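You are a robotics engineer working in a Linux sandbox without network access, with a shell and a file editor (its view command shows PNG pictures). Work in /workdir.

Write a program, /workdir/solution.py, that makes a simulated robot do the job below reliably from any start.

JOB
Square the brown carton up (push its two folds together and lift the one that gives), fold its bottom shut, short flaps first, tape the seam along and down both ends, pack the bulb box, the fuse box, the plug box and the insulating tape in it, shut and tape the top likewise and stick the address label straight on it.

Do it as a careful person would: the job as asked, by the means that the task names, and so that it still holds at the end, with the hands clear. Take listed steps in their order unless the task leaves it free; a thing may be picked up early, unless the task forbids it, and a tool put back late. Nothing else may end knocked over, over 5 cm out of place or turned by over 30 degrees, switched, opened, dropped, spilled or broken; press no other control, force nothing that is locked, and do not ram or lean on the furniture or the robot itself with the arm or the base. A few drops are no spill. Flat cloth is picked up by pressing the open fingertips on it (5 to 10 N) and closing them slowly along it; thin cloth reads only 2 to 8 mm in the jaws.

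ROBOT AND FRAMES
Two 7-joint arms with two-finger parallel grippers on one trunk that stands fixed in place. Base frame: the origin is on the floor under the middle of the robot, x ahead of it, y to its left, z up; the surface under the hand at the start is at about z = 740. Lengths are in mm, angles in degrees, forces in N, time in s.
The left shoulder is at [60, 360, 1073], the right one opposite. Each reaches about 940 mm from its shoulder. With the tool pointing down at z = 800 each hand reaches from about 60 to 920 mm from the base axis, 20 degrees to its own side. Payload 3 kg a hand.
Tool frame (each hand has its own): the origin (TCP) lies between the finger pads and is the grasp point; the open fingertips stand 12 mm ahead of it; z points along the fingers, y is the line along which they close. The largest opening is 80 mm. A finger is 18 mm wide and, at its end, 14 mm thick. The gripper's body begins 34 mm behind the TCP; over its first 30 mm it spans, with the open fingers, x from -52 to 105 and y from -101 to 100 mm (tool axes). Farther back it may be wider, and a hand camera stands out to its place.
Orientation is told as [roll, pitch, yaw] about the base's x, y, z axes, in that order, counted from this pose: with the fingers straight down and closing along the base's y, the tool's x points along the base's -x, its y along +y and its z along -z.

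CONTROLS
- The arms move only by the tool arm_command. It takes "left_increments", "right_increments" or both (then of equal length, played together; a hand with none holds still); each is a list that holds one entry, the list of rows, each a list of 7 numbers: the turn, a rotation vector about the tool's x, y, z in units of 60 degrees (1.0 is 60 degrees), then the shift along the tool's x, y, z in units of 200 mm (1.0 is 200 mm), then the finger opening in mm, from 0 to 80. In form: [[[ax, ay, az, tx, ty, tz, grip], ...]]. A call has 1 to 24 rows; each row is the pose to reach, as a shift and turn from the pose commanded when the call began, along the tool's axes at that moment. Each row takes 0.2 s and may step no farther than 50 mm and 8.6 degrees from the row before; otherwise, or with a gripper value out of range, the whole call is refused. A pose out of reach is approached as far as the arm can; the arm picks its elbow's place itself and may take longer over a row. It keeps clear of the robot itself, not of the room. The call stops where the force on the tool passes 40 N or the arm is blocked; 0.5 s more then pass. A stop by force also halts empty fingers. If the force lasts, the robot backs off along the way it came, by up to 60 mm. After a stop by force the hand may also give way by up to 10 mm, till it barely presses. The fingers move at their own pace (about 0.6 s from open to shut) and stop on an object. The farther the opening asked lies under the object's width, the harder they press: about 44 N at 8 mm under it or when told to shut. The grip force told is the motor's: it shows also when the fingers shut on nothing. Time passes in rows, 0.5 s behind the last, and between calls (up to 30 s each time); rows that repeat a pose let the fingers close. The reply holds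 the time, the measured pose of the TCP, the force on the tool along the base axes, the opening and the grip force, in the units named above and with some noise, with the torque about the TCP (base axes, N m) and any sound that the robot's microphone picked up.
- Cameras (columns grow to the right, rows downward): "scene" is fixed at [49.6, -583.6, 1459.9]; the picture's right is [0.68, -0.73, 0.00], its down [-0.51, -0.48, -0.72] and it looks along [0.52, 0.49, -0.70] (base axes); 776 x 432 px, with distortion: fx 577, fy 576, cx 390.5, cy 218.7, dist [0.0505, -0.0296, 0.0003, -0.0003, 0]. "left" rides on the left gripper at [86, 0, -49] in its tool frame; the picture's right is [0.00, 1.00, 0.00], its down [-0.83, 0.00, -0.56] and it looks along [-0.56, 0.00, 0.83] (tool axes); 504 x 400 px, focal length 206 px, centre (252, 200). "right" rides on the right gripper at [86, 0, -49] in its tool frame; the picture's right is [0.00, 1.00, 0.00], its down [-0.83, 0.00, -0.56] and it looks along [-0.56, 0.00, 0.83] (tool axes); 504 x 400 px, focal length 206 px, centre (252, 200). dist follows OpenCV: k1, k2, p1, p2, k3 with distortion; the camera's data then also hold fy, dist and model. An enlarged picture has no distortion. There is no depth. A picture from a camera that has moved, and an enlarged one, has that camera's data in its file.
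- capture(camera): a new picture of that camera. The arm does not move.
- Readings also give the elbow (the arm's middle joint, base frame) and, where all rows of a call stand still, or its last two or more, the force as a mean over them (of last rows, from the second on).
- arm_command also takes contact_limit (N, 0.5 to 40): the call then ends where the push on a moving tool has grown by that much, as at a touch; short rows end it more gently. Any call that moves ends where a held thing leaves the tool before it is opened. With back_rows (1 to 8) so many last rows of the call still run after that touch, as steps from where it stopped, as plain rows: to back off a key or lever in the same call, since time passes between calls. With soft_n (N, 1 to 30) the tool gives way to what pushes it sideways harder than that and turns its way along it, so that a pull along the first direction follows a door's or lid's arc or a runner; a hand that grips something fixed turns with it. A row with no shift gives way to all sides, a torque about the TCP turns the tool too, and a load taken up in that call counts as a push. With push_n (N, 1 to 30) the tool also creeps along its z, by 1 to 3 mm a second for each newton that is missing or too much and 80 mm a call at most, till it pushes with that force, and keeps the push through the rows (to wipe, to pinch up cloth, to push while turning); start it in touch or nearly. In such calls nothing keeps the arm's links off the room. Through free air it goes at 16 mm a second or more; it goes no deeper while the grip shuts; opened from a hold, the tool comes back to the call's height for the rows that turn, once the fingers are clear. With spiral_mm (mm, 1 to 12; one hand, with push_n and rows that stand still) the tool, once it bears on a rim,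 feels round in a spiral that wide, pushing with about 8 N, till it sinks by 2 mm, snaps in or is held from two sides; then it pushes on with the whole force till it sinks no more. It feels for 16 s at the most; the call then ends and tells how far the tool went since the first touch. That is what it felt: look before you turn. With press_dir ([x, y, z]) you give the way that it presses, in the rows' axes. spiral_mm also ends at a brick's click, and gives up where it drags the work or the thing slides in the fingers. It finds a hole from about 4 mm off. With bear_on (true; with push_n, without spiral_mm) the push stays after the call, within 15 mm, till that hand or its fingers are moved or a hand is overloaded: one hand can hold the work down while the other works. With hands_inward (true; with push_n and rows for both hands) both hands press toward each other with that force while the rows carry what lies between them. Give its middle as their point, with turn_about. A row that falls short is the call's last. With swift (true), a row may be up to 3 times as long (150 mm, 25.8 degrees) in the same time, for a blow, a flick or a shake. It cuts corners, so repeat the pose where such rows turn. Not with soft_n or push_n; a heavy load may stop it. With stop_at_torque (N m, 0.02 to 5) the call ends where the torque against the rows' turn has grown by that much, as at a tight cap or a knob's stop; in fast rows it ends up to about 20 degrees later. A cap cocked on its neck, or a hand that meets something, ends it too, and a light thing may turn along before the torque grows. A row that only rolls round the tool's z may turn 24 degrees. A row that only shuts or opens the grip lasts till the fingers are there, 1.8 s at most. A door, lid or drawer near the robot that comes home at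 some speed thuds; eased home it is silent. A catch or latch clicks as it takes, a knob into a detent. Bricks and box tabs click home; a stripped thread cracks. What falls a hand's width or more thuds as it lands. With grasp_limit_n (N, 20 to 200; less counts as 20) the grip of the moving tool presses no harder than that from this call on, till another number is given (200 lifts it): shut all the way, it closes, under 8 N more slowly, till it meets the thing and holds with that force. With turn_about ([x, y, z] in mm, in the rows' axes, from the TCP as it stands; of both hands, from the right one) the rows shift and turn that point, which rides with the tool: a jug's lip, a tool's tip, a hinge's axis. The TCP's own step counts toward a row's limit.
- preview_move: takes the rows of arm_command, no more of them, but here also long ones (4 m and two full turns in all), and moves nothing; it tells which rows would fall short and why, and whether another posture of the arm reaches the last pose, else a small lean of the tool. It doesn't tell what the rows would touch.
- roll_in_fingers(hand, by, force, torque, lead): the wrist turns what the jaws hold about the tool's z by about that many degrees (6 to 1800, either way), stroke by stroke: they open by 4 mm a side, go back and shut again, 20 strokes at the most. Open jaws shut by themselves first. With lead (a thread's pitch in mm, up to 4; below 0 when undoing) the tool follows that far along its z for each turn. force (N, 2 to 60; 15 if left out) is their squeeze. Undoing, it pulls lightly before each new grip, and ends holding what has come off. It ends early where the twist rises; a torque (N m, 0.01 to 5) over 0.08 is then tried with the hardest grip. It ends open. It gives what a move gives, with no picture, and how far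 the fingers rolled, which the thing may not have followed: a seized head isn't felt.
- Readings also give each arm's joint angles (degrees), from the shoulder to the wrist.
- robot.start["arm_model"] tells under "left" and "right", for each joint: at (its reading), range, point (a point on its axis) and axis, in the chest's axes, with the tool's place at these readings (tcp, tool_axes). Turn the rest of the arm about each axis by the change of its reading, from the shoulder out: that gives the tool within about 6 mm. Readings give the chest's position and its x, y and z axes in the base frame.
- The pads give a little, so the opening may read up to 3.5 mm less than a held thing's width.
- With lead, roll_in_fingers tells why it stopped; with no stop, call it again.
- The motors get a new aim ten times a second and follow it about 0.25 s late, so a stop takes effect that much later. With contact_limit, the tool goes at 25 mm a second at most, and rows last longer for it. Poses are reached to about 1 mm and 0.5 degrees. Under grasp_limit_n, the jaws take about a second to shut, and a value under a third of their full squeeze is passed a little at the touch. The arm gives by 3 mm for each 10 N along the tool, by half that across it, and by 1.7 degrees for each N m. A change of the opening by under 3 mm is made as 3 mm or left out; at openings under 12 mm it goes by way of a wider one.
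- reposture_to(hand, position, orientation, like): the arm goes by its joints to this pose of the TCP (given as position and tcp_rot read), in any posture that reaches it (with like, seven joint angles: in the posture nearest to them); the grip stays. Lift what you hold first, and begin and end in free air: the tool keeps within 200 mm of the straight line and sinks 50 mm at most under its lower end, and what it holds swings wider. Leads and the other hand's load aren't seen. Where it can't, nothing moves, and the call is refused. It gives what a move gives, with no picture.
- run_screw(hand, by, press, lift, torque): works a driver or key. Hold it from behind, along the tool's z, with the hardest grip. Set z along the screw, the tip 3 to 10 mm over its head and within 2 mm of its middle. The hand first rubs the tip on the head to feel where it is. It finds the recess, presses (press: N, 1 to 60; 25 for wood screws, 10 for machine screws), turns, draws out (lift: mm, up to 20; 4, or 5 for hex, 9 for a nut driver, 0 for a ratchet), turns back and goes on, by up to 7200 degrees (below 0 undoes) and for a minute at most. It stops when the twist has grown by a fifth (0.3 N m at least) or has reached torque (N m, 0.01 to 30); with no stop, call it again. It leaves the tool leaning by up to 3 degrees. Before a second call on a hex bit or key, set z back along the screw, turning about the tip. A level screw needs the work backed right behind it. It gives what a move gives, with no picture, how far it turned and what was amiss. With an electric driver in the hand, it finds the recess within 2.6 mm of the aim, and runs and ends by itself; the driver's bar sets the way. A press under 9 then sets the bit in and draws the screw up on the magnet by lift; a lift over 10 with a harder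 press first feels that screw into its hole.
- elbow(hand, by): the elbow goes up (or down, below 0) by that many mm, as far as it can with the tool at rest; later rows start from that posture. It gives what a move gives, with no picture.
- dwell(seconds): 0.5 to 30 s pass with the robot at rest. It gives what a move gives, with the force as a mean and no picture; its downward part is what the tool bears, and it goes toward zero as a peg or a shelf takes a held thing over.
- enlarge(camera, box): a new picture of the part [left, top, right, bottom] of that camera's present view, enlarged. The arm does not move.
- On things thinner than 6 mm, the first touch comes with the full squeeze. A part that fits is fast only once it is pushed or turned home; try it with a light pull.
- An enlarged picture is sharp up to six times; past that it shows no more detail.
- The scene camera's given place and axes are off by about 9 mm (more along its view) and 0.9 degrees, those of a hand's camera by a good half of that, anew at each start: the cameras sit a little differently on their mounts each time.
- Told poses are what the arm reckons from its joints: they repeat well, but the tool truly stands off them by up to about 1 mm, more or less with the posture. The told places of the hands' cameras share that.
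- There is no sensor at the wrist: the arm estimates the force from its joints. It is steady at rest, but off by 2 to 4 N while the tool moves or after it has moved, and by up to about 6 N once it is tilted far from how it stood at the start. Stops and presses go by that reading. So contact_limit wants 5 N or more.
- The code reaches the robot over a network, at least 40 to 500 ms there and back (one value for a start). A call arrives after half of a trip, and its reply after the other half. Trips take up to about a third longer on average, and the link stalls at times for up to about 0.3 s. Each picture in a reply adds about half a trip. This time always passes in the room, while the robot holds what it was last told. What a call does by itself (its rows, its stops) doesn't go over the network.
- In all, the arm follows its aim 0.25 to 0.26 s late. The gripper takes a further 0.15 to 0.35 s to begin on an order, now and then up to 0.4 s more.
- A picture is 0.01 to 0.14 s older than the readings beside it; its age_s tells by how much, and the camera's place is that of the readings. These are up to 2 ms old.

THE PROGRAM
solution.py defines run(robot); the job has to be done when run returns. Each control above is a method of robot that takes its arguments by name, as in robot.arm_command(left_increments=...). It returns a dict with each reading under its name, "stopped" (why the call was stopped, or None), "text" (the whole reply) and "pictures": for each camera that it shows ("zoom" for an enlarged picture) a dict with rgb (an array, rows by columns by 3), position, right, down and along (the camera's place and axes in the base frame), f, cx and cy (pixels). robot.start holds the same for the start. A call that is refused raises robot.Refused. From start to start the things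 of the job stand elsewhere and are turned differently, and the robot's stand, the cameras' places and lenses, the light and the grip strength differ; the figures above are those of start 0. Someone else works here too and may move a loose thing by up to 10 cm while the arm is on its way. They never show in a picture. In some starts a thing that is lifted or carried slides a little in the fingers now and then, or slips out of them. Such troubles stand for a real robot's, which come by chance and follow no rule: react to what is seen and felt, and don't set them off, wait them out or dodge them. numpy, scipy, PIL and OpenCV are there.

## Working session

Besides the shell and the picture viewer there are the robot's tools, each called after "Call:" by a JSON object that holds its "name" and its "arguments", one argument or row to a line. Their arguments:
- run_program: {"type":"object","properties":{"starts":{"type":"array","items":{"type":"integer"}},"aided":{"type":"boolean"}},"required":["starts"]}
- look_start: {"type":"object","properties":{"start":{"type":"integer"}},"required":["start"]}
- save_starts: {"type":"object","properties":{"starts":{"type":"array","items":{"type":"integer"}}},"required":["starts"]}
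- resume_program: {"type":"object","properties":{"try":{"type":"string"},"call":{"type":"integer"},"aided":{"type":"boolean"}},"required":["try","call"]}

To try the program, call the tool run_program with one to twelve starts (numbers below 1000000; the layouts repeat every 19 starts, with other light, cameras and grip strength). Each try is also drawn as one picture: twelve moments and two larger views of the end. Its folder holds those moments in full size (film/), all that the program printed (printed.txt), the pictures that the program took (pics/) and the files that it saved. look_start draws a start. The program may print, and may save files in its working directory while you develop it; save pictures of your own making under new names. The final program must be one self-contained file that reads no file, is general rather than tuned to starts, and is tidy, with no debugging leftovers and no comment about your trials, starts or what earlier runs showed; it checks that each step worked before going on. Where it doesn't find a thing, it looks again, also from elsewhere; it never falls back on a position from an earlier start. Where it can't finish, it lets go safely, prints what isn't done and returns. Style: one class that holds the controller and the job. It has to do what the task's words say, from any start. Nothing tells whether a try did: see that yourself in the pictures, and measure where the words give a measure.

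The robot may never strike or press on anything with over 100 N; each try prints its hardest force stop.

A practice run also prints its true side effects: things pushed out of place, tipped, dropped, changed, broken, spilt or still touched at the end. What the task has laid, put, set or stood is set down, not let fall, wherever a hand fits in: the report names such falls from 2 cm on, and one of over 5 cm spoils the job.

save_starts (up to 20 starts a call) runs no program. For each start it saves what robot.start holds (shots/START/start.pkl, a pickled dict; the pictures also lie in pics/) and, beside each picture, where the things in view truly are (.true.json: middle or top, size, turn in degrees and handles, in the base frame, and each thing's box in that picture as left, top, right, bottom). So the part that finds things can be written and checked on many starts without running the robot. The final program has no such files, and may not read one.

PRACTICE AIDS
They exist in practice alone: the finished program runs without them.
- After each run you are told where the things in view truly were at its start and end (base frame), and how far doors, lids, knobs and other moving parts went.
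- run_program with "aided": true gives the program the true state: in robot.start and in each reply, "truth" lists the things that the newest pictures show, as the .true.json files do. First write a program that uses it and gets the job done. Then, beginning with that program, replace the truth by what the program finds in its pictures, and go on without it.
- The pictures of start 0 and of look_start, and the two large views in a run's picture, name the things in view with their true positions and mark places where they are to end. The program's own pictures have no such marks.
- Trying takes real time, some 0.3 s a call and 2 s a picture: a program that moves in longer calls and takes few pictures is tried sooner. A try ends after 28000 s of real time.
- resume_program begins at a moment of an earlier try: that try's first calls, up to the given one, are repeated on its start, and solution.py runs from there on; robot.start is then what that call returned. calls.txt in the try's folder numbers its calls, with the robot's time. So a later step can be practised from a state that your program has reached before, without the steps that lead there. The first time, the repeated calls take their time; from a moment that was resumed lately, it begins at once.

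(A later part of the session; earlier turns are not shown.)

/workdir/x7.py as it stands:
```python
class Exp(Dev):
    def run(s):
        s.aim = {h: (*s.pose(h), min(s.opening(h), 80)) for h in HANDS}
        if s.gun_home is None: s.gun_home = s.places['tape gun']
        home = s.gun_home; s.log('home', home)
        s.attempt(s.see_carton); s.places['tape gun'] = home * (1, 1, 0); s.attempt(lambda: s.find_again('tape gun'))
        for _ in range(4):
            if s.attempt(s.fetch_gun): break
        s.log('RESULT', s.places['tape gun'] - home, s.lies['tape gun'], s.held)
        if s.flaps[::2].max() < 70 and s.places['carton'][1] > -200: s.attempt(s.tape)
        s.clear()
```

View /workdir/runs/082_start19/film.png

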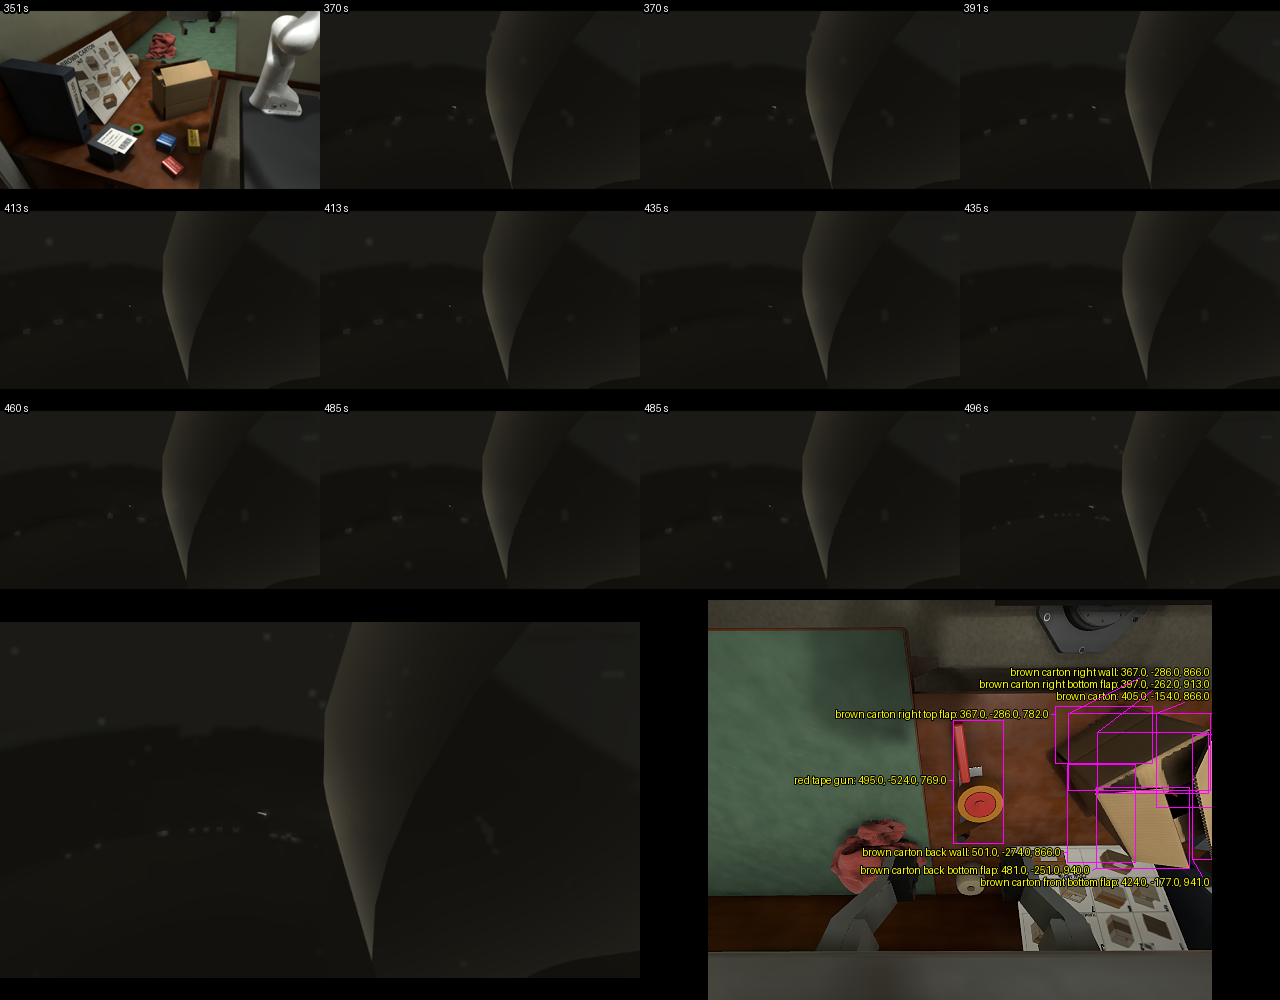

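```bash
cd /workdir; python3 mk.py from=077_start5:5 exp=x7.py; sed -n 1,330p src/d_job.py
```

```text
077_start5 call 140
    # ------------------------------------------------------------------ where to work

    def frame_of(self, across):
        """The carton's place, with the yaw of the way ahead: along its length, or across it."""
        x, y, yaw = self.places['carton']
        return vec(x, y, wrap(yaw + 90 * across, 180))

    def station(self, outline, depth, works, arriving, gap=(25, 4), turns=(-10, 0, 10, 20, 30)):
        """The best place for the carton.  There its outline is clear of other things, it has so much depth of
        desk on the robot's side, and the arms can do the works, even if it comes to stand a little off.  Works are
        legs laid out round the origin, or functions that rate places.  Arriving rates the way to one place."""
        def rated(work, places, tries):
            return work(places) if callable(work) else self.rate(work, places, tries)[0]

        here = self.places['carton']
        xs = np.arange(self.desk + depth - 10, self.places['leaflet'][0] - 80, 15)
        ys = self.places['leaflet'][1] + np.arange(-240, 241, 24)
        places = np.array([*itertools.product(xs, ys, turns), self.frame_of(True), self.frame_of(False)])
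        costs = (penalty(self.room_on_way(outline, places, places, 1), *gap)
                 + penalty(places[:, 0] - self.desk - depth, 15, -15) + NO_GO * (np.abs(places[:, 2]) > 55)
                 + 0.01 * np.linalg.norm(places[:, :2] - here[:2], axis=1) + 0.02 * np.abs(places[:, 2]))
        for work in works:
            fit = costs < min(NO_GO, costs.min() + 40)
            costs[~fit] += NO_GO
            if fit.any():
                costs[fit] += rated(work, places[fit], 20)
        least, best = 2 * NO_GO, None
        for index in costs.argsort()[:80]:
            if costs[index] > min(least - 4, NO_GO):
                break
            way = arriving(places[index])
            if way < NO_GO and costs[index] + way < least:
                around = places[index] + np.array([(4, 4, 3), (4, -4, -3), (-4, 4, -3), (-4, -4, 3)])
                risk = np.mean(sum(rated(work, around, 40) for work in works) >= NO_GO)
                if costs[index] + way + 40 * risk < least:
                    least, best = costs[index] + way + 40 * risk, places[index]
        if best is None:
            raise RuntimeError('no room on the desk')
        return best

    def room_on_way(self, outline, starts, ends, count=10):
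        """The least gap between an outline of the carton and other things, on straight ways."""
        places = np.linspace(*np.broadcast_arrays(starts, ends), count)
        x, y, _ = outline.T
        c, s = cos(places[..., 2:]), sin(places[..., 2:])
        points = np.stack([places[..., :1] + c * x - s * y, places[..., 1:2] + s * x + c * y, TABLE + 10 + 0 * c * x], -1)
        return gaps(points, self.obstacles('carton')).min((0, -1))

    def way_cost(self, outline, start, end):
        """How near the carton comes to other things on its way."""
        return penalty(self.room_on_way(outline, start, end), 20, min(5, self.room_on_way(outline, start, start) - 3))

    def work(self, legs, **outcome):
        """Runs legs on the carton and measures what came of it.  If they are cut short, the hands go back."""
        self.stage(legs)
        try:
            self.play(legs)
        except RuntimeError as trouble:
            print(f'Backing off: {trouble}')
            self.retrace()
            self.see_carton({}, outcome)
        else:
            self.see_carton(outcome, {})

    def cost_of(self, legs, but=('carton',)):
        return self.rate(legs, [ORIGIN], 40, but=but)[0][0]

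    @staticmethod
    def circle(radius):
        return np.array([radius * ring / 4 * heading(turn) for ring in (1, 2, 3, 4) for turn in range(0, 360, 60 // ring)])

    @staticmethod
    def rectangle(ahead, aside):
        shares = np.linspace(-1, 1, 11)
        return np.array([(ahead * a, aside * b, 0) for a in shares for b in shares])

    # ------------------------------------------------------------------ squaring

    @staticmethod
    def fold_pose(hand, opened, lift, lean, force, slide):
        """The fingers' sides on one fold of the lying carton.  Its walls are opened by an angle, its long
        lower wall is lifted by another, and the corner that it stands on has slid so far to the right."""
        corner = vec(0, -35 - slide, TABLE + 3.2)
        folds = {'left': corner + 2 * HALF_LENGTH * vec(0, cos(lift), sin(lift)),
                 'right': corner + 2 * HALF_WIDTH * vec(0, -cos(opened - lift), sin(opened - lift))}
        axes = leaning(hand, lean[hand == 'right']) @ yawed(90 * SIDE[hand])
        squeeze = SIDE[hand] * unit(folds['right'] - folds['left']) * force / 2.75
        spot = vec(-8.7 - 3.3 * min(1, 1.3 * sin(min(opened, 90))), 0, 9.5 if hand == 'left' else 5)
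        return touching(folds[hand] + squeeze, axes, spot, 40)

    def squaring(self):
        """Push the two folds together and lift the one that gives, past square, for the card springs back."""
        def over(hand, height):
            return shifted(self.fold_pose(hand, 2, 0, (0, 0), -14, 0), height * UP)

        def away(hand, aside, height):
            return shifted(self.fold_pose(hand, 90, 11, (38, 0), -4, 145), vec(0, SIDE[hand] * aside, height))

        def arc(rows, step, wait=0):
            return both(self.fold_pose, rows, step=step, turn=4, wait=wait)

        return [both(over, [(140,), (16,)], step=25), both(over, [(0,)], step=4, hold=1),
                both(self.fold_pose, [(2, 0, (0, 0), 31, 0)], step=3),
                arc([(4, 0, (0, 0), 31, 0), (7, 0, (0, 0), 28, 0), (10, 0, (0, 0), 22, 0), (15, 1, (0, 0), 14, 0),
                     (20, 2, (0, 0), 8, 0)], 4),
                arc([(30, 5, (3, 0), 5, 10), (50, 12, (10, 0), 2, 40), (70, 22, (18, 0), 2, 70),
                     (90, 32, (26, 0), 1, 100), (110, 38, (35, 0), 1, 120), (120, 40, (40, 0), 1, 130),
                     (133, 47, (47, 7), 1, 130)], 8, 20),
                arc([(120, 40, (40, 0), 1, 130), (100, 28, (40, 0), 0, 140), (90, 20, (38, 0), 0, 145)], 8),
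                arc([(90, 11, (38, 0), 0, 145)], 5),
                both(away, [(0, 0), (16, 3)], step=4), both(away, [(30, 60), (45, 170)], step=20)]

    def dragging(self, start, end):
        """Slide the flat carton under the fingertips of both hands."""
        across = heading(90 - (start[2] + end[2]) / 2)
        flat = placed(self.shape_of('carton'), (0, 0, -90))

        def press(hand, place, height, apart, nearer):
            spot = np.clip(SIDE[hand] * apart * across + nearer * np.cross(UP, across), (-100, -160, 0), (100, 160, 0))
            spot += TABLE * UP
            top = 50 - 50 * ray_depths(spot + 50 * UP, spot + vec(20, 0, 0) * [[-1], [0], [1]], flat).min()
            return touching(place * (1, 1, 0) + yawed(place[2]) @ spot + (top + height) * UP,
                            yawed(-90 * SIDE[hand]) @ FINGERS_DOWN @ about(LEFT, 4), vec(0, 0, 12.5), 12)

        def legs(*spread):
            return [both(press, [(start, 130, *spread), (start, 15, *spread)]),
                    both(press, [(start, -3.5, *spread)], step=4, hold=1),
                    both(press, [(place, -3.5, *spread) for place in np.linspace(start, end, 7)], step=12),
                    both(press, [(end, 15, *spread)], step=6), both(press, [(end, 130, *spread)])]

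        return min((legs(apart, nearer) for apart in (140, 115) for nearer in (0, 55)), key=self.cost_of)

    def room_to_slide(self, starts, ends):
        """The flat carton's least gap from other things and from the desk's edge, on straight ways."""
        return np.minimum(self.room_on_way(self.rectangle(126, 187), starts, ends),
                          np.minimum(starts, ends)[..., 0] - self.desk - 50)

    def next_slide(self, here, goal):
        """Where to slide the flat carton first on a free way to the goal; None if there is no such way."""
        needed = min(self.room_to_slide(here, here) - 2, 6)
        if self.room_to_slide(here, goal) < needed:
            vias = (here + goal) / 2 + np.random.default_rng(3).normal(size=(400, 3)) * (45, 60, 25)
            vias = vias[self.room_to_slide(here, vias) > needed]
            rooms = self.room_to_slide(vias, goal)
            if not (rooms > needed).any():
                return None
            goal = vias[(np.minimum(rooms, 20) - 0.02 * np.abs(vias - goal).sum(1) - NO_GO * (rooms < needed)).argmax()]
        return here + (goal - here) / np.ceil(abs(goal[2] - here[2]) / 50 + 1e-6)

    def square_up(self):
        works = [self.squaring(), at_place(self.standing_up(ORIGIN, ORIGIN)[:2], (0, -70, 0))]
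        for _ in range(8):
            here = vec(*self.places['carton'][:2], wrap(self.places['carton'][2] + 90))

            def sliding(place):
                if np.abs(place - here).max() < 1:
                    return 0
                end = self.next_slide(here, place)
                return NO_GO if end is None else 8 + 5 * (np.abs(end - place).max() > 1)

            goal = self.station(self.rectangle(126, 187), 85, works, sliding, (8, -8))
            if np.abs(goal - here).max() < 1:
                break
            end = self.next_slide(here, goal)
            self.work(self.dragging(here, end), place=end - (0, 0, 90))
        else:
            raise RuntimeError('the flat carton does not slide')
        self.work(at_place(self.squaring(), here), place=here - 70 * heading(here[2] + 90) - (0, 0, 90), skew=0)
        if 12 < abs(self.skew) < 80:
            raise RuntimeError('the carton did not stay square')
        return abs(self.skew) < 12

    # ------------------------------------------------------------------ turning the carton

    @staticmethod
    def pad_pose(hand, place, level, half, lean, tilt, offset):
        """The edge of the outer finger's pad on a side wall; the offset from the middle tilts with the hand."""
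        turn = yawed(place[2]) @ about(LEFT, tilt)
        point = vec(place[0], place[1], level) + turn @ (offset + SIDE[hand] * half * LEFT)
        return touching(point, turn @ leaning(hand, lean), vec(0, SIDE[hand] * 40, 12), 80)

    def standing_up(self, start, end):
        """Take the lying carton by its end walls and stand it on its far flaps."""
        low, high = MIDDLE_LEVEL['lying'], MIDDLE_LEVEL['inverted']
        grip = HALF_LENGTH - 0.5

        def pads(hand, place, level, half, tilt):
            return self.pad_pose(hand, place, level, half, 40, tilt, about(LEFT, 15) @ UP * 47)

        swing = [(start + share * (end - start), TABLE + (low - TABLE) * cos(90 * share)
                  + (high - TABLE) * sin(90 * share) + (22 if share < 1 else 10), grip, 90 * share - 15)
                 for share in np.linspace(0, 1, 10)]
        return [both(pads, [(start, low + 100, 130, -15), (start, low, 130, -15)]),
                both(pads, [(start, low, grip, -15)], step=4, hold=2), both(pads, swing, step=20, turn=5),
                both(pads, [(end, high, grip, 75)], step=4, hold=1), both(pads, [(end, high, 126, 75)], step=5),
                both(pads, [(end, high + 150, 135, 75), (end, high + 170, 145, 55)])]

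    def stand_up(self):
        start = self.frame_of(True)
        end = self.station(self.circle(140), 85, [self.short_folding('inverted'), self.standing_up(ORIGIN, ORIGIN)[3:]],
                           lambda place: self.cost_of(self.standing_up(start, place))
                           + self.way_cost(self.rectangle(120, 114), start, place))
        self.work(self.standing_up(start, end), stance='inverted', place=end - (0, 0, 90), skew=0, flaps=OPEN)
        return self.stance == 'inverted'

    def tipping(self, start, end, second):
        """Take the carton by its long walls and tip it a quarter turn toward the robot."""
        before, after = (MIDDLE_LEVEL[stance] for stance in (('inverted', 'on end'), ('on end', 'upright'))[second])
        contact, grip, lift, rise = (((0, 0, 34), 73.5, 10, 0), ((25, 0, 95.5), 70, 15, 45))[second]

        def pads(hand, place, level, half, tilt):
            return self.pad_pose(hand, place, level, half, 55, tilt, about(LEFT, -55) @ contact)

        ahead = heading(end[2])
        swing = [(start + share * (end + 25 * second * ahead - start), TABLE + (before - TABLE) * cos(90 * share)
                  + (after - TABLE) * sin(90 * share) + lift + rise * share + 3.5 * second * share, grip, 55 - 90 * share)
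                 for share in np.linspace(0, 1, 13)]
        return [both(pads, [(start, before + 90, 105, 55), (start, before, 97, 55)]),
                both(pads, [(start, before, grip, 55)], step=4, hold=2), both(pads, swing, step=20, turn=5),
                both(pads, [(end + 5 * second * ahead, after + 10 + 18 * second, grip, -35),
                            (end, after + 3.5 * second, grip, -35)], step=5, hold=1),
                both(pads, [(end, after + 3.5 * second, 94, -35)], step=5),
                both(pads, [(end - 25 * ahead, after + 35, 115, -35), (end + 20 * ahead, after + 130 + 60 * second, 145, -5)])]

    def tip_on_end(self):
        start = self.frame_of(False)
        end = self.station(self.rectangle(150, 85), 70,
                           [self.tipping(ORIGIN, ORIGIN, 0)[3:], self.tipping(ORIGIN, ORIGIN, 1)[:3]],
                           lambda place: self.cost_of(self.tipping(start, place, 0))
                           + self.way_cost(self.rectangle(125, 80), start, place))
        self.work(self.tipping(start, end, 0), stance='on end', place=end + (0, 0, 180), skew=0, flaps=OPEN)
        return self.stance == 'on end'

    def tip_upright(self):
        start = self.frame_of(False)
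        end = self.station(self.circle(140), 110,
                           [self.tipping(ORIGIN, ORIGIN, 1)[3:], self.spreading(), self.raising(), self.packing_costs],
                           lambda place: self.cost_of(self.tipping(start, place, 1)) + self.crowding(place)
                           + self.way_cost(self.rectangle(115, 80), start, place))
        self.work(self.tipping(start, end, 1), stance='upright', place=end, skew=0, flaps=OPEN)
        return self.stance == 'upright'

    def carrying(self, hand, flap, flip, end):
        """Pinch one upright flap and carry the carton along the desk to a place."""
        start = self.places['carton']
        half, wall = (HALF_LENGTH, SHORT_WALL) if flap % 2 else (HALF_WIDTH, LONG_WALL)
        spot = (heading(90 * flap - 90) * (half + CARD / 2 - 55 * sin(self.flaps[flap]))
                + (MIDDLE_LEVEL[self.stance] + wall + 55) * UP)

        def pinch(share, height, opening):
            pose = spot + height * UP, yawed(90 * flap + flip) @ FINGERS_DOWN, opening
            return pose_at(pose, start + share * (end - start))

        return [{hand: [pinch(0, 80, 40), pinch(0, 0, 40)], 'step': 20}, {hand: [pinch(0, 0, 0)], 'hold': 4},
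                {hand: [pinch(share, 2, 0) for share in np.linspace(0, 1, 11)] + [pinch(1, 0, 0)], 'step': 12, 'turn': 4},
                {hand: [pinch(1, 0, 40)], 'hold': 3}, {hand: [pinch(1, 80, 40)], 'step': 25}]

    def hugging(self, across, end):
        """Take the carton between the pads of both hands and slide it along the desk to a place."""
        start, way = self.frame_of(across), end - self.places['carton']

        def pads(hand, share, height, gap):
            half = (HALF_LENGTH if across else HALF_WIDTH) + CARD + gap
            return self.pad_pose(hand, start + share * way, self.top() - 22 + height, half, 48, 0, ORIGIN)

        return [both(pads, [(0, 90, 30), (0, 0, 20)]), both(pads, [(0, 0, -5)], step=4, hold=2),
                both(pads, [(share, 2, -5) for share in np.linspace(0, 1, 7)], step=10, turn=4, hold=1),
                both(pads, [(1, 0, 18)], step=5), both(pads, [(1, 110, 32)])]

    def carries(self, end):
        """The ways to take the carton to a place: by a flap that stands up, or else by its walls."""
        if self.flaps[::2].max() > 25:
            return [self.hugging(across, end) for across in (False, True)]
        flaps = (0, 2) if self.flaps[::2].min() > -25 else (1, 3)
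        return [self.carrying(*way, end) for way in itertools.product(HANDS, flaps, (0, 180))]

    def best_carrying(self, frame, across):
        """The cost, the legs and the end of the easiest carry to a station; no legs if the carton stands there."""
        x, y, yaw = start = self.places['carton']
        turn = wrap(frame[2] + 90 * across - yaw, 180)
        if np.linalg.norm(frame - (x, y, frame[2] + 2 * turn)) < 10:
            return 0, None, start
        plans = [(NO_GO, [], start)]
        for change in (turn, turn - 180 * np.sign(turn)):
            end = vec(*frame[:2], yaw + change)
            cost = 3 + 0.02 * abs(change) + self.way_cost(self.rectangle(114, 79), start, end)
            if abs(change) < 135 and cost < NO_GO:
                plans += [(cost + self.cost_of(legs), legs, end) for legs in self.carries(end)]
        return min(plans, key=lambda plan: plan[0])

    def carry_for(self, works, across, depth=85, extra=lambda place: 0, outline=None, **choice):
        """Sets the carton where the works can be done, with its length along the way ahead or across it."""
        frame = self.station(self.circle(140) if outline is None else outline, depth, works,
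                             lambda place: self.best_carrying(place, across)[0] + extra(place), **choice)
        for _ in range(4):
            _, legs, end = self.best_carrying(frame, across)
            if not legs:
                return
            self.work(legs, place=end)

    # ------------------------------------------------------------------ flaps

    @staticmethod
    def flap_pose(hand, stance, long, angle, radius, lean, gap=0, hook=False):
        """The inner fingertip on the flap at the hand's side: on its outside, or hooked behind it."""
        k = SIDE[hand]
        hinge = vec(0, k * ((HALF_WIDTH if long else HALF_LENGTH) + CARD / 2),
                    MIDDLE_LEVEL[stance] + (LONG_WALL if long else SHORT_WALL))
        tip, outside = vec(0, -k * sin(angle), cos(angle)), vec(0, k * cos(angle), sin(angle))
        edge = 52 if angle + lean < 90 and not hook else 40
        return touching(hinge + radius * tip + outside * (CARD / 2 + gap) * (-1 if hook else 1),
                        leaning(hand, lean), vec(0, -k * edge, 12), 80)

    def short_folding(self, stance):
        """Both short flaps, pressed well past level and held there, so that they spring back to level."""
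        def tips(hand, *row):
            return self.flap_pose(hand, stance, False, *row)

        return [both(tips, [(0, 140, 30, 25), (0, 50, 30, 18)], step=25),
                both(tips, [(angle, 50, 30 - angle / 6) for angle in range(0, 91, 10)], step=8,
                     options={'contact_limit': 20}),
                both(tips, [(angle, 48 - (angle - 90) * 0.15, 15) for angle in range(100, 151, 10)], step=12, wait=15),
                both(tips, [(angle, 45, 15) for angle in range(140, 64, -15)], step=12),
                both(tips, [(50, 50, 20), (10, 150, 30)], step=25)]

    def long_folding(self, stance):
        def tips(hand, *row):
            return self.flap_pose(hand, stance, True, *row)

        return [both(tips, [(0, 150, 42, 25), (0, 52, 42, 18)]),
```

Call:
{"name": "resume_program", "arguments": {
  "try": "077_start5",
  "call": 242,
  "aided": true
}}

```text
start 5: the program ran to its end; ended at 741 s after 147 calls; force stops 0; side effects: none; picture: runs/083_start5/film.png
truly, at the start (base frame, mm): bulb box middle [429.0, 35.0, 760.0], turned -114.0 degrees; brown carton inside top [422.0, -187.0, 818.0], turned -70.0 degrees; fuse box middle [455.0, 156.0, 752.0], turned -109.0 degrees; plug box middle [531.0, 182.0, 760.0], turned 94.0 degrees; insulating tape middle [567.0, 45.0, 749.0], turned -177.0 degrees; address label middle [676.0, 57.0, 815.0], turned -92.0 degrees; label feeder middle [702.0, 56.0, 777.0], turned -92.0 degrees; box file middle [913.0, 115.0, 890.0], turned -88.0 degrees; brown carton back top flap middle [599.0, -282.0, 751.0], turned to 0.0 degrees (shut 90.0, open 0.0); brown carton back wall middle [515.0, -313.0, 751.0], turned to 178.0 degrees (shut 90.0, open 0.0); brown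 carton right wall middle [528.0, -346.0, 744.0], turned to 2.0 degrees (shut 90.0, open 0.0); red tape gun middle [569.0, -509.0, 769.0], turned -3.0 degrees; brown carton back bottom flap middle [432.0, -343.0, 751.0], turned to 0.0 degrees (shut 90.0, open 0.0); brown carton right bottom flap middle [448.0, -375.0, 744.0], turned to -0.0 degrees (shut 90.0, open 0.0); brown carton front top flap middle [547.0, -141.0, 742.0], turned to 0.0 degrees (shut 90.0, open 0.0); carton leaflet middle [870.0, -244.0, 873.0], turned -87.0 degrees
truly, at the end (base frame, mm): brown carton middle [430.0, -115.0, 866.0], turned -139.0 degrees; bulb box middle [429.0, 35.0, 760.0], turned -114.0 degrees; brown carton inside top [480.0, -173.0, 911.0], turned -139.0 degrees; fuse box middle [455.0, 156.0, 752.0], turned -109.0 degrees; plug box middle [531.0, 182.0, 760.0], turned 94.0 degrees; insulating tape middle [567.0, 45.0, 749.0], turned -177.0 degrees; address label middle [676.0, 57.0, 815.0], turned -92.0 degrees; brown carton right bottom flap middle [423.0, -224.0, 913.0], turned to 90.4 degrees (shut 90.0, open 0.0); brown carton right wall middle [393.0, -248.0, 866.0], turned to 87.4 degrees (shut 90.0, open 0.0); brown carton back bottom flap middle [501.0, -206.0, 917.0], turned to 90.3 degrees (shut 90.0, open 0.0)
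truly, parts that move: brown carton back top flap turns from 90 (shut) to 0 (open) degrees: 0 at the start, -4.2 to 1.3 on the way, 0.7 at the end; brown carton back wall turns from 90 (shut) to 0 (open) degrees: 178 at the start, 91.7 to 178 on the way, 92.6 at the end; brown carton right wall turns from 90 (shut) to 0 (open) degrees: 2 at the start, 2 to 88.3 on the way, 87.4 at the end; brown carton back bottom flap turns from 90 (shut) to 0 (open) degrees: 0 at the start, 0 to 90.3 on the way, 90.3 at the end; brown carton right bottom flap turns from 90 (shut) to 0 (open) degrees: -0 at the start, -0 to 90.5 on the way, 90.4 at the end; brown carton front top flap turns from 90 (shut) to 0 (open) degrees: 0 at the start, 0 to 3.6 on the way, 1.5 at the end; brown carton front bottom flap turns from 90 (shut) to 0 (open) degrees: 49.7 at the start, 49.7 to 90.3 on the way, 90.3 at the end; brown carton left bottom flap turns from 90 (shut) to 0 (open) degrees: 88.6 at the start, 88.5 to 90 on the way, 90 at the end
```

```bash
cd /workdir; grep -a '^#' runs/083_start5/log.txt | cut -c1-220 | head -60; sed -n 330,700p src/d_job.py
```

```text
# home [514.6 -522.1 -2.2]
# carton inverted [468.1 -173.5 -166.1] moved [-27.7 76.5 -16.3] err [-1.4 -0 -0.1] skew 2.2 [53 91 51 84] in0.26 in0.83 W88/92/88 F53/90/52/89 z866.0 tilt90
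# again tape gun
# again tape gun [505.2 -540.5 9 ] 0 tilt 0 q0.69 err [1.2 1.9 1 ] 
# near tape gun 1.9 [506.8 -540.2 7.5] err [2.7 2.3 -0.5] q0.26
# near tape gun 4.0 [518.5 -521.2 -2.3] err [4.1 1.8 -0.3] q0.26
# RESULT [3.9 0.8 -0 ] 0 None
# station [480 -177.2 40 ]
# carton inverted [480 -177.1 -139.6] moved [-0 0.1 0.4] err [-0.5 -0.1 0.4] skew 2.3 [51 90 53 86] in0.88 in0.37 W87/93/87 F53/90/52/89 z866.0 tilt90
# near tape gun 0.6 [518.2 -521.7 -2.4] err [3.8 1.4 -0.4] q0.28
# gun True [24.2 -6.1 16.6] true [23.9 -7.5 16.7] g41
# tail pry 4.5 rips 3 w 22.1
# felt 6 w 22.0
# felt 4 w 22.0
# tail pry 1.5 rips 2 w 22.0
# near tape gun 3.6 [521.8 -521.7 -2.8] err [3.6 1.4 0.2] q0.27
# carton inverted [477.3 -175 -139.1] moved [-2.7 2 0.5] err [-0.7 -0 -0.1] skew 2.3 [90 90 90 90] in0.79 W87/93/87 F90/90/90/90 z866.0 tilt90
# tape 1 True 3
# tape -1 True 3
        return [both(tips, [(0, 150, 42, 25), (0, 52, 42, 18)]),
                both(tips, [(angle, 52 - angle / 9, 42) for angle in range(0, 91, 10)], step=8, wait=12),
                both(tips, [(75, 45, 42), (60, 48, 42), (45, 50, 42, 5), (20, 150, 42, 20)], step=15)]

    def spreading(self, most=90):
        """Bend the long flaps outward."""
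        def hooks(hand, angle, radius, gap=0):
            return self.flap_pose(hand, 'upright', True, -angle, radius, 22 - min(angle, most) / 8, gap, True)

        return [both(hooks, [(0, 150, 12), (0, 56, 12)], step=25),
                both(hooks, [(angle, 56) for angle in np.linspace(10, most, 9)], step=8, wait=12),
                both(hooks, [(most * 2 / 3, 56), (most / 3, 56, 5), (most / 6, 150)], step=15)]

    def raising(self):
        """Bring the long flaps back up.  They stay leaning out a little, or the short ones would jam on them."""
        def tips(hand, *row):
            return self.flap_pose(hand, 'upright', True, *row)

        return [both(tips, [(-35, 170, 35, 20), (-50, 100, 35, 20), (-50, 62, 35, 14)], step=20),
                both(tips, [(angle, 60, 35) for angle in (-40, -30, -20, -10, 0, 8)], step=8, hold=10),
                both(tips, [(-15, 60, 35, 5), (-18, 150, 35, 10)], step=15)]

    def doable(self, legs, across):
        """Lays legs out on the carton, after carrying it elsewhere if the arms can't run them where it stands."""
        frame = self.frame_of(across)
        if abs(frame[2]) > 55 or self.rate(legs, [frame], 150)[0][0] >= NO_GO:
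            self.carry_for([legs], across)
        return at_place(legs, self.frame_of(across))

    def spread_flaps(self):
        """Makes room for the hand."""
        self.work(self.doable(self.spreading(), False), flaps=SPREAD)
        return self.flaps[::2].max() < -40

    def raise_flaps(self):
        self.see_carton()
        legs = self.raising() if self.flaps[::2].max() < 0 else self.spreading(22)
        self.work(self.doable(legs, False), flaps=(-6, 0, -6, 0))
        return self.flaps[::2].max() < 0 and self.flaps[::2].min() > -22

    def fold_short(self):
        if self.stance == 'upright' and self.flaps[::2].max() > 2:
            self.raise_flaps()
        self.work(self.doable(self.short_folding(self.stance), True), flaps=(self.flaps[0], 90, self.flaps[2], 90))
        return self.flaps[1::2].min() > 82

    def stroke_costs(self, places, tries=24):
        self.hold_gun(GUN_SEAT)
        costs = self.rate(self.whole_stroke(), places, tries)[0]
        self.loads['right'] = NO_LOAD
        return costs

    def carry_to_tape(self, *works):
        def gun_access(place):
            here, self.things['carton'] = self.things['carton'], placed([bounds(carton_shape(self.stance, 0, SPRUNG))], place)
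            cost = self.cost_of(self.gun_taking(), ['tape gun'])
            self.things['carton'] = here
            return cost

        later = self.tipping(ORIGIN, ORIGIN, 0)[:2] if self.stance == 'inverted' else self.label_laying('left', 1)
        self.carry_for([self.stroke_costs, *works, later], False, 112, gun_access, turns=(10, 20, 30, 40, 50))

    def fold_long(self):
        """Folds the long flaps at the place where the seam will be taped.  They spring half open again."""
        if self.flaps[::2].max() < 15:
            self.carry_to_tape(self.long_folding(self.stance))
        self.work(at_place(self.long_folding(self.stance), self.frame_of(False)), flaps=SPRUNG)
        self.strokes = self.strokes_seen = 0
        return self.flaps[::2].min() > 35

    # ------------------------------------------------------------------ taping

    def top(self):
        return MIDDLE_LEVEL[self.stance] + LONG_WALL + CARD / 2

    def wielding(self, pose):
        """The hand's pose that gives the held gun a pose."""
        return touching(pose[0], pose[1] @ about(LEFT, -self.seat[2]), vec(self.seat[0], 0, self.seat[1]), pose[2])

    def hold_gun(self, seat):
        self.seat = seat
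        self.loads['right'] = np.column_stack([GUN_SPHERES[:, :3] @ about(LEFT, -seat[2]) + (seat[0], 0, seat[1]),
                                               GUN_SPHERES[:, 3]])

    def rolling(self, x, z, tilt, pry=0):
        """The pose that has the roller so far beyond and above the middle of the carton's top.  With pry the
        hand turns on against the grip, which then presses the roller to a wall like a spring."""
        along, aside = vec(-sin(tilt), 0, -cos(tilt)), vec(cos(tilt), 0, -sin(tilt))
        position, axes, opening = self.wielding(
            touching(vec(x, 0, self.top() + z), axes_from(np.cross(-along, aside), aside), ROLLER, 0))
        return position, axes @ yawed(pry), opening

    def holding_down(self, x, z, azimuth):
        """One fingertip on each long flap, with the hand leaning toward an azimuth."""
        axes = yawed(azimuth) @ about(LEFT, 28) @ yawed(180) @ FINGERS_DOWN
        return touching(vec(x, 0, self.top() + z), axes, vec(9, 0, 12), 80)

    def taping(self, level=ROLLER_RADIUS, near=-ROLLER_OUT, pry=12):
        """The stroke, part by part.  The roller goes up the far end, along the seam at a level, down the near
        end and away till the tape parts.  The left hand holds the flaps down ahead of it, then behind it."""
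        gun, holder, far = self.rolling, self.holding_down, ROLLER_OUT
        return {
            'to far end': [{'left': [holder(-50, 100, 126)], 'right': [gun(140, 110, -6)]},
                           {'left': [holder(-50, 40, 126)]}, {'left': [holder(-50, -4, 126)], 'step': 8, 'hold': 2},
                           {'right': [gun(140, 40, -6), gun(136, -44, -6)], 'step': 15}],
            'up': [{'right': [gun(far, -44, -6, pry), gun(far, -8, -6, pry)]}],
            'to top': [{'right': [gun(far, -8, -6), gun(far + 5, -8, -6)], 'step': 4, 'turn': 3},
                       {'right': [gun(far + 5, 26, -8), gun(96, 26, -11)], 'step': 8, 'hold': 1}],
            'tacking': [{'right': [gun(96, level, -11), gun(50, level, -11)], 'step': 5, 'hold': 2}],
            'along': [{'left': [holder(-50, 20, 126)], 'step': 6}, {'left': [shifted(holder(0, 60, 100), 150 * LEFT)]},
                      {'right': [gun(-104, level, -11)], 'step': 7, 'hold': 2},
                      {'right': [gun(-104, level + 12, -11), gun(-125, 26, -35)], 'step': 8},
                      {'left': [holder(60, 50, 80)]}, {'left': [holder(60, -4, 80)], 'step': 6, 'hold': 2},
                      {'right': [gun(-far - 12, 22, -72), gun(-far - 12, -7, -72)], 'step': 10, 'turn': 4, 'hold': 2}],
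            'down': [{'right': [gun(near, -7, -72, -pry), gun(near, -42, -72, -pry)]}],
            'away': [{'right': [gun(near - 24, -40, -72, -pry), gun(near - 48, -35, -60), gun(-210, -35, -30),
                                gun(-250, -35, 0)], 'step': 10, 'turn': 4, 'hold': 1},
                     {'right': [gun(-250, 100, 0)], 'step': 25}, {'left': [holder(60, 130, 80)], 'step': 15}]}

    def whole_stroke(self):
        return sum(self.taping().values(), [])

    def over_gun(self, place, height, opening, back=0):
        return self.wielding((place * (1, 1, 0) + (TABLE + 29 + height) * UP - back * heading(place[2]),
                              yawed(place[2]) @ FINGERS_DOWN, opening))

    def gun_taking(self):
        return [{'right': [self.over_gun(self.places['tape gun'], height, 60, back)
                           for height, back in ((150, 14), (0, 14), (0, 0), (220, 0))]}]

    def take_gun(self):
        """Takes the gun by its handle, right behind the roll.  One that has fallen is first laid right."""
        def over(*rows):
            return [self.over_gun(self.places['tape gun'], *row) for row in rows]

        for _ in range(6):
            if self.lies['tape gun'] or self.cost_of(self.gun_taking(), ['tape gun']) >= NO_GO:
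                self.right_gun()
                continue
            self.stage(self.gun_taking(), ['tape gun'])
            if self.find_near('right', 'tape gun') < 10:
                self.play([{'right': over((150, 44, 14), (40, 44, 14))}])
                if self.lower('right', *over((0, 44, 14)), 12):
                    self.play([{'right': over((0, 30, 14)), 'hold': 2}, {'right': over((0, 30)), 'step': 3, 'hold': 2}])
                    self.grip('right', 0, grasp_limit_n=200)
                    width = self.opening('right')
                    self.play([{'right': over((20, 0)), 'step': 5, 'hold': 2}])
                    if abs(width - HANDLE) < 2.5 and abs(self.opening('right') - width) < 0.45:
                        if self.gun_home is None:
                            self.gun_home = self.places['tape gun']
                        self.pick_up('right', 'tape gun', self.return_gun)
                        self.hold_gun(GUN_SEAT)
                        return self.play([{'right': over((220, 0)), 'step': 20}])
                self.retrace()
            self.find_again('tape gun')
        raise RuntimeError('cannot take the tape gun')

    def right_gun(self):
        """Brings a fallen gun a step nearer to lying on its plate at its place."""
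        if self.gun_home is None:
            self.gun_home = self.places['tape gun']
        cost, taking, finish = min(self.topplings() if self.lies['tape gun'] % 180 else self.swings(),
                                   key=lambda way: way[0])
        if cost >= NO_GO:
            return self.make_room()
        self.stage(at_place(taking, self.places['tape gun']), ['tape gun'])
        if self.find_near('right', 'tape gun') < 10:
            *approach, down, up = at_place(taking, self.places['tape gun'])
            self.play(approach)
            if self.lower('right', *down['right'], 12):
                self.grip('right', 0, grasp_limit_n=20)
            if self.holds('right') and self.opening('right') < HANDLE + 13:
                self.pick_up('right', 'tape gun', finish)
                self.play([up])
                finish()
            else:
                self.retrace()
        self.find_again('tape gun')

    def make_room(self):
        """Moves the carton away from the gun and from the gun's place."""
        def nearness(places):
            return sum(np.maximum(280 - np.linalg.norm(places[:, :2] - spot, axis=1), 0) ** 2 / 1500 for spot in spots)

        spots = [(place + along * heading(place[2]))[:2] for place in (self.places['tape gun'], self.gun_home)
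                 for along in (-80, 150)]
        before = self.places['carton']
        self.carry_for([nearness], False, outline=self.rectangle(114, 79))
        if np.linalg.norm(self.places['carton'] - before) < 10:
            raise RuntimeError('the tape gun lies out of reach')

    def topplings(self):
        """Ways to roll the gun off its edge by its handle, best onto its plate: cost, legs and how to finish."""
        def finish():
            self.grip('right', 70, grasp_limit_n=200)
            self.put_down('right', 'tape gun', place)
            self.move(step=8, right=[shifted(self.aim['right'], -70 * self.aim['right'][1][:, 2])])

        place, roll = self.places['tape gun'], self.lies['tape gun']
        for side in (1, -1):
            legs = [{'right': [(vec(-45, 0, TABLE + (19 if roll > 0 else 30) + height), FINGERS_DOWN, 60)]}
                    for height in (150, 35, 0)]
            legs.append({'right': [(vec(-45, 35 * side, TABLE + 58), about(AHEAD, -42 * side) @ FINGERS_DOWN, 0)],
                         'turn': 4, 'hold': 2})
            bed = next(stacked(placed([solid((x, 70 * side, 30), ORIGIN) for x in (0, 90, 180)], place)))
            yield (self.cost_of(at_place(legs, place), ['tape gun']) + 20 * (side * roll < 0)
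                   + 40 * (gaps(bed, self.obstacles('tape gun')).min() < 50)), legs, finish

    @staticmethod
    def swinging(flip, *rows):
        """The hand on the end of the gun's handle, which slopes by an angle down to the nose.  The nose is drawn
        back by so much and lifted by so much."""
        return {'right': [(vec(206 - back - 286 * cos(slope), 0, TABLE + 286 * sin(slope) + lift),
                           about(LEFT, -pitch) @ yawed(flip) @ FINGERS_DOWN, opening)
                          for slope, back, lift, pitch, opening in rows], 'step': 12}

    def swings(self):
        """Ways to lift the gun lightly by the end of its handle, so that it hangs, and lay it at its place."""
        def finish(laying):
            self.loads['right'] = np.array([(0, 0, 70, 35), (0, 0, 165, 75), (0, 0, 245, 45)])
            self.perform(laying, list(self.things))
            self.grip('right', 56, grasp_limit_n=200)
            self.lies['tape gun'] = 0
            self.put_down('right', 'tape gun', self.gun_home)
            self.rise()

        for flip in (0, 180):
            rows = [(90, 30, 60, 0, 0), (90, 20, 45, 30, 0), (90, 0, 12, 30, 0)]
            rows += [(slope, 40 * sin(2 * slope), 0, np.clip(slope - 35, 0, 30), 0) for slope in range(80, 9, -10)]
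            laying = at_place([self.swinging(flip + self.lies['tape gun'], *rows, (6, 0, 0, 0, 0))], self.gun_home)
            cost = self.cost_of(laying, ['tape gun'])
            for back, pitch in itertools.product((0, 140, 280), (0, -25, 25)):
                rows = [(slope, back * (1 - cos(slope)), 0, pitch * slope / 90, 0) for slope in range(10, 81, 10)]
                legs = [self.swinging(flip, (5, 0, lift, 0, 56)) for lift in (150, 30, 0)]
                legs.append(self.swinging(flip, *rows, (85, back, 60, pitch, 0)))
                yield (cost + self.cost_of(at_place(legs, self.places['tape gun']), ['tape gun']) + 0.01 * back
                       + 0.05 * abs(pitch)), legs, functools.partial(finish, laying)

    def see_gun(self):
        """Measures with the left camera how the hanging gun lies in the jaws.  False if it isn't seen."""
        position, axes = self.pose('right')

        def build(seat):
            return moved(held_gun_shape(seat), position, axes), None

        ahead = np.degrees(np.arctan2(axes[1, 1], axes[0, 1]))
        self.face(position - 40 * UP, (300, 360), ahead + vec(-30, -15, 0), (0, 15, 30), ['left'],
                  right=[self.aim['right']])
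        views = [self.look('left', build(self.seat)[0], 40)]
        fits = [self.fit(views, build, self.seat + (slid, 0, turned), (12, 5, 8), (), (14, 9, 5, 3))
                for slid in (0, -15) for turned in (0, -10, 10)]
        seat, seen, good = max(fits, key=lambda fit: fit[2].sum())
        if good.sum() < 0.4 * (seen.sum() + 10):
            return False
        self.hold_gun(seat)
        return True

    def return_gun(self):
        def over(*rows):
            return [self.over_gun(self.gun_home, *row) for row in rows]

        way = [{'right': over((220, 0), (0, 0))}]
        self.stage(way, () if self.cost_of(way, ()) < NO_GO else list(self.things))
        self.play([{'right': over((45, 0))}])
        self.lower('right', *over((0, 0)), 12, 4)
        self.grip('right', 34)
        leaving = [{'right': [shifted(self.aim['right'], -8 * heading(self.gun_home[2]), 44)], 'step': 4},
                   {'right': over((150, 44, 14)), 'step': 20}]
        self.put_down('right', 'tape gun', self.gun_home)
        self.play(leaving)
        if self.find_near('right', 'tape gun') > 25:
            self.find_again('tape gun')
        self.gun_home = None

    def press_tail(self, pose_of, heights):
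        """Rolls tape onto an end wall.  At each height the hand pries on till the tape is heard to unroll, or
        till something else than the jaws gives way.  Gives the last pry."""
        pry, shut = 0, self.opening('right')
        for height in heights:
            rips = self.rips
            for pry in np.arange(pry, 21, 1.5):
                self.play([{'right': [pose_of(height, pry)], 'step': 4, 'hold': 2}])
                if self.rips > rips or pry - 2.9 * (self.opening('right') - shut) > 6.5:
                    break
        return pry

    def stroke(self):
        """Draws one length of tape.  The roller feels for the carton's top and for its near end."""
        frame = self.frame_of(False)

        def gun(*row):
            return pose_at(self.rolling(*row), frame)

        def go(part, **felt):
            self.play(at_place(self.taping(**felt)[part], frame))

        self.stage(at_place(self.whole_stroke(), frame))
        self.see_gun()
        self.stage(at_place(self.whole_stroke(), frame))
        go('to far end')
        self.press_tail(lambda z, pry: gun(ROLLER_OUT, z, -6, pry), (-44, -27, -8))
        go('to top')
        rips, levels = self.rips, np.arange(21, 2, -1.5)
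        level = levels[self.feel('right', [gun(96, z, -11) for z in levels], lambda force, _: force[2] > 8.5)]
        go('tacking', level=level)
        if self.rips == rips:
            raise RuntimeError('the tape does not stick')
        go('along', level=level)
        rips, walls = self.rips, np.arange(-9, 16, 1.5) - ROLLER_OUT
        near = walls[self.feel('right', [gun(x, -7, -72) for x in walls], lambda force, parted: (
            self.rips > rips or parted > 0.5 or force @ heading(frame[2]) < -8))]
        pry = self.press_tail(lambda z, pry: gun(near, z - min(pry, 6), -72, -pry), (-7, -25, -43)[self.rips > rips:])
        go('away', near=near, pry=pry)

    def tape_seen(self, end):
        """Whether tape covers one half of the seam, and on how many of three spots down that end it lies.
        Glare can hide it, so what isn't seen is looked for from another side too."""
        frame = self.frame_of(False) + (0, 0, 90 - 90 * end)
        origin, axes = vec(frame[0], frame[1], self.top()), yawed(frame[2])
        wall = HALF_LENGTH + CARD
        corner = origin + axes @ vec(wall, 0, -10)
        spots = [(x, 0) for x in range(15, 101, 17)] + [(wall, z) for z in (-13, -30, -48)]

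        def band(view, x, z):
            """Whether the colour changes at one edge of the band at least."""
            points = np.array([[(x, y + dy, z + dz) for dy in range(-3, 4) for dz in (-2, 0, 2)]
                               for y in (-34, -14, 14, 34)])
            colours = np.median(self.sample(view['chroma'], self.project(view, origin + points @ axes.T), np.nan), 1)
            return (np.linalg.norm(colours[[1, 2]] - colours[[0, 3]], axis=1) > 0.17).any()

        seen, azimuths = np.zeros(len(spots), bool), frame[2] + 180 + np.arange(-60, 61, 20)
        for _ in range(2):
            hand = self.face(corner, (230, 280), azimuths, (45, 55))
            view = self.look(hand, [solid(corner, ORIGIN)], 110)
            seen |= [band(view, *spot) for spot in spots]
            if seen[:6].sum() > 3 and seen[6:].all():
                break
            along = view['axes'][:, 2]
            azimuths = azimuths[np.abs(wrap(azimuths - np.degrees(np.arctan2(along[1], along[0])))) > 30]
        return seen[:6].sum() > 3, seen[6:].sum()

    def taped(self):
        """Whether tape lies along the seam and down both ends.  After a second stroke, shorter tails will do."""
        self.see_carton({'flaps': SHUT})
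        seams, tails = zip(*map(self.tape_seen, (1, -1)))
        if not any(seams):
            self.see_carton({'flaps': SPRUNG})
        return all(seams) and min(tails) >= (3 if self.strokes < 2 else 2)

    def tape(self):
        """Draws a length of tape, unless one has been drawn that is yet to be looked at."""
        if self.strokes == self.strokes_seen:
            self.fetch_gun()
            if self.stroke_costs([self.frame_of(False)], 150)[0] >= NO_GO:
                self.carry_to_tape()
            self.take_gun()
            self.stroke()
            self.strokes += 1
            self.return_gun()
        done = self.taped()
        self.strokes_seen = self.strokes
        return done

    def fetch_gun(self):
        """Takes the gun back to its place if it has been left elsewhere."""
        if self.gun_home is not None:
            self.take_gun()
            self.return_gun()
        return True

    # ------------------------------------------------------------------ packing
```

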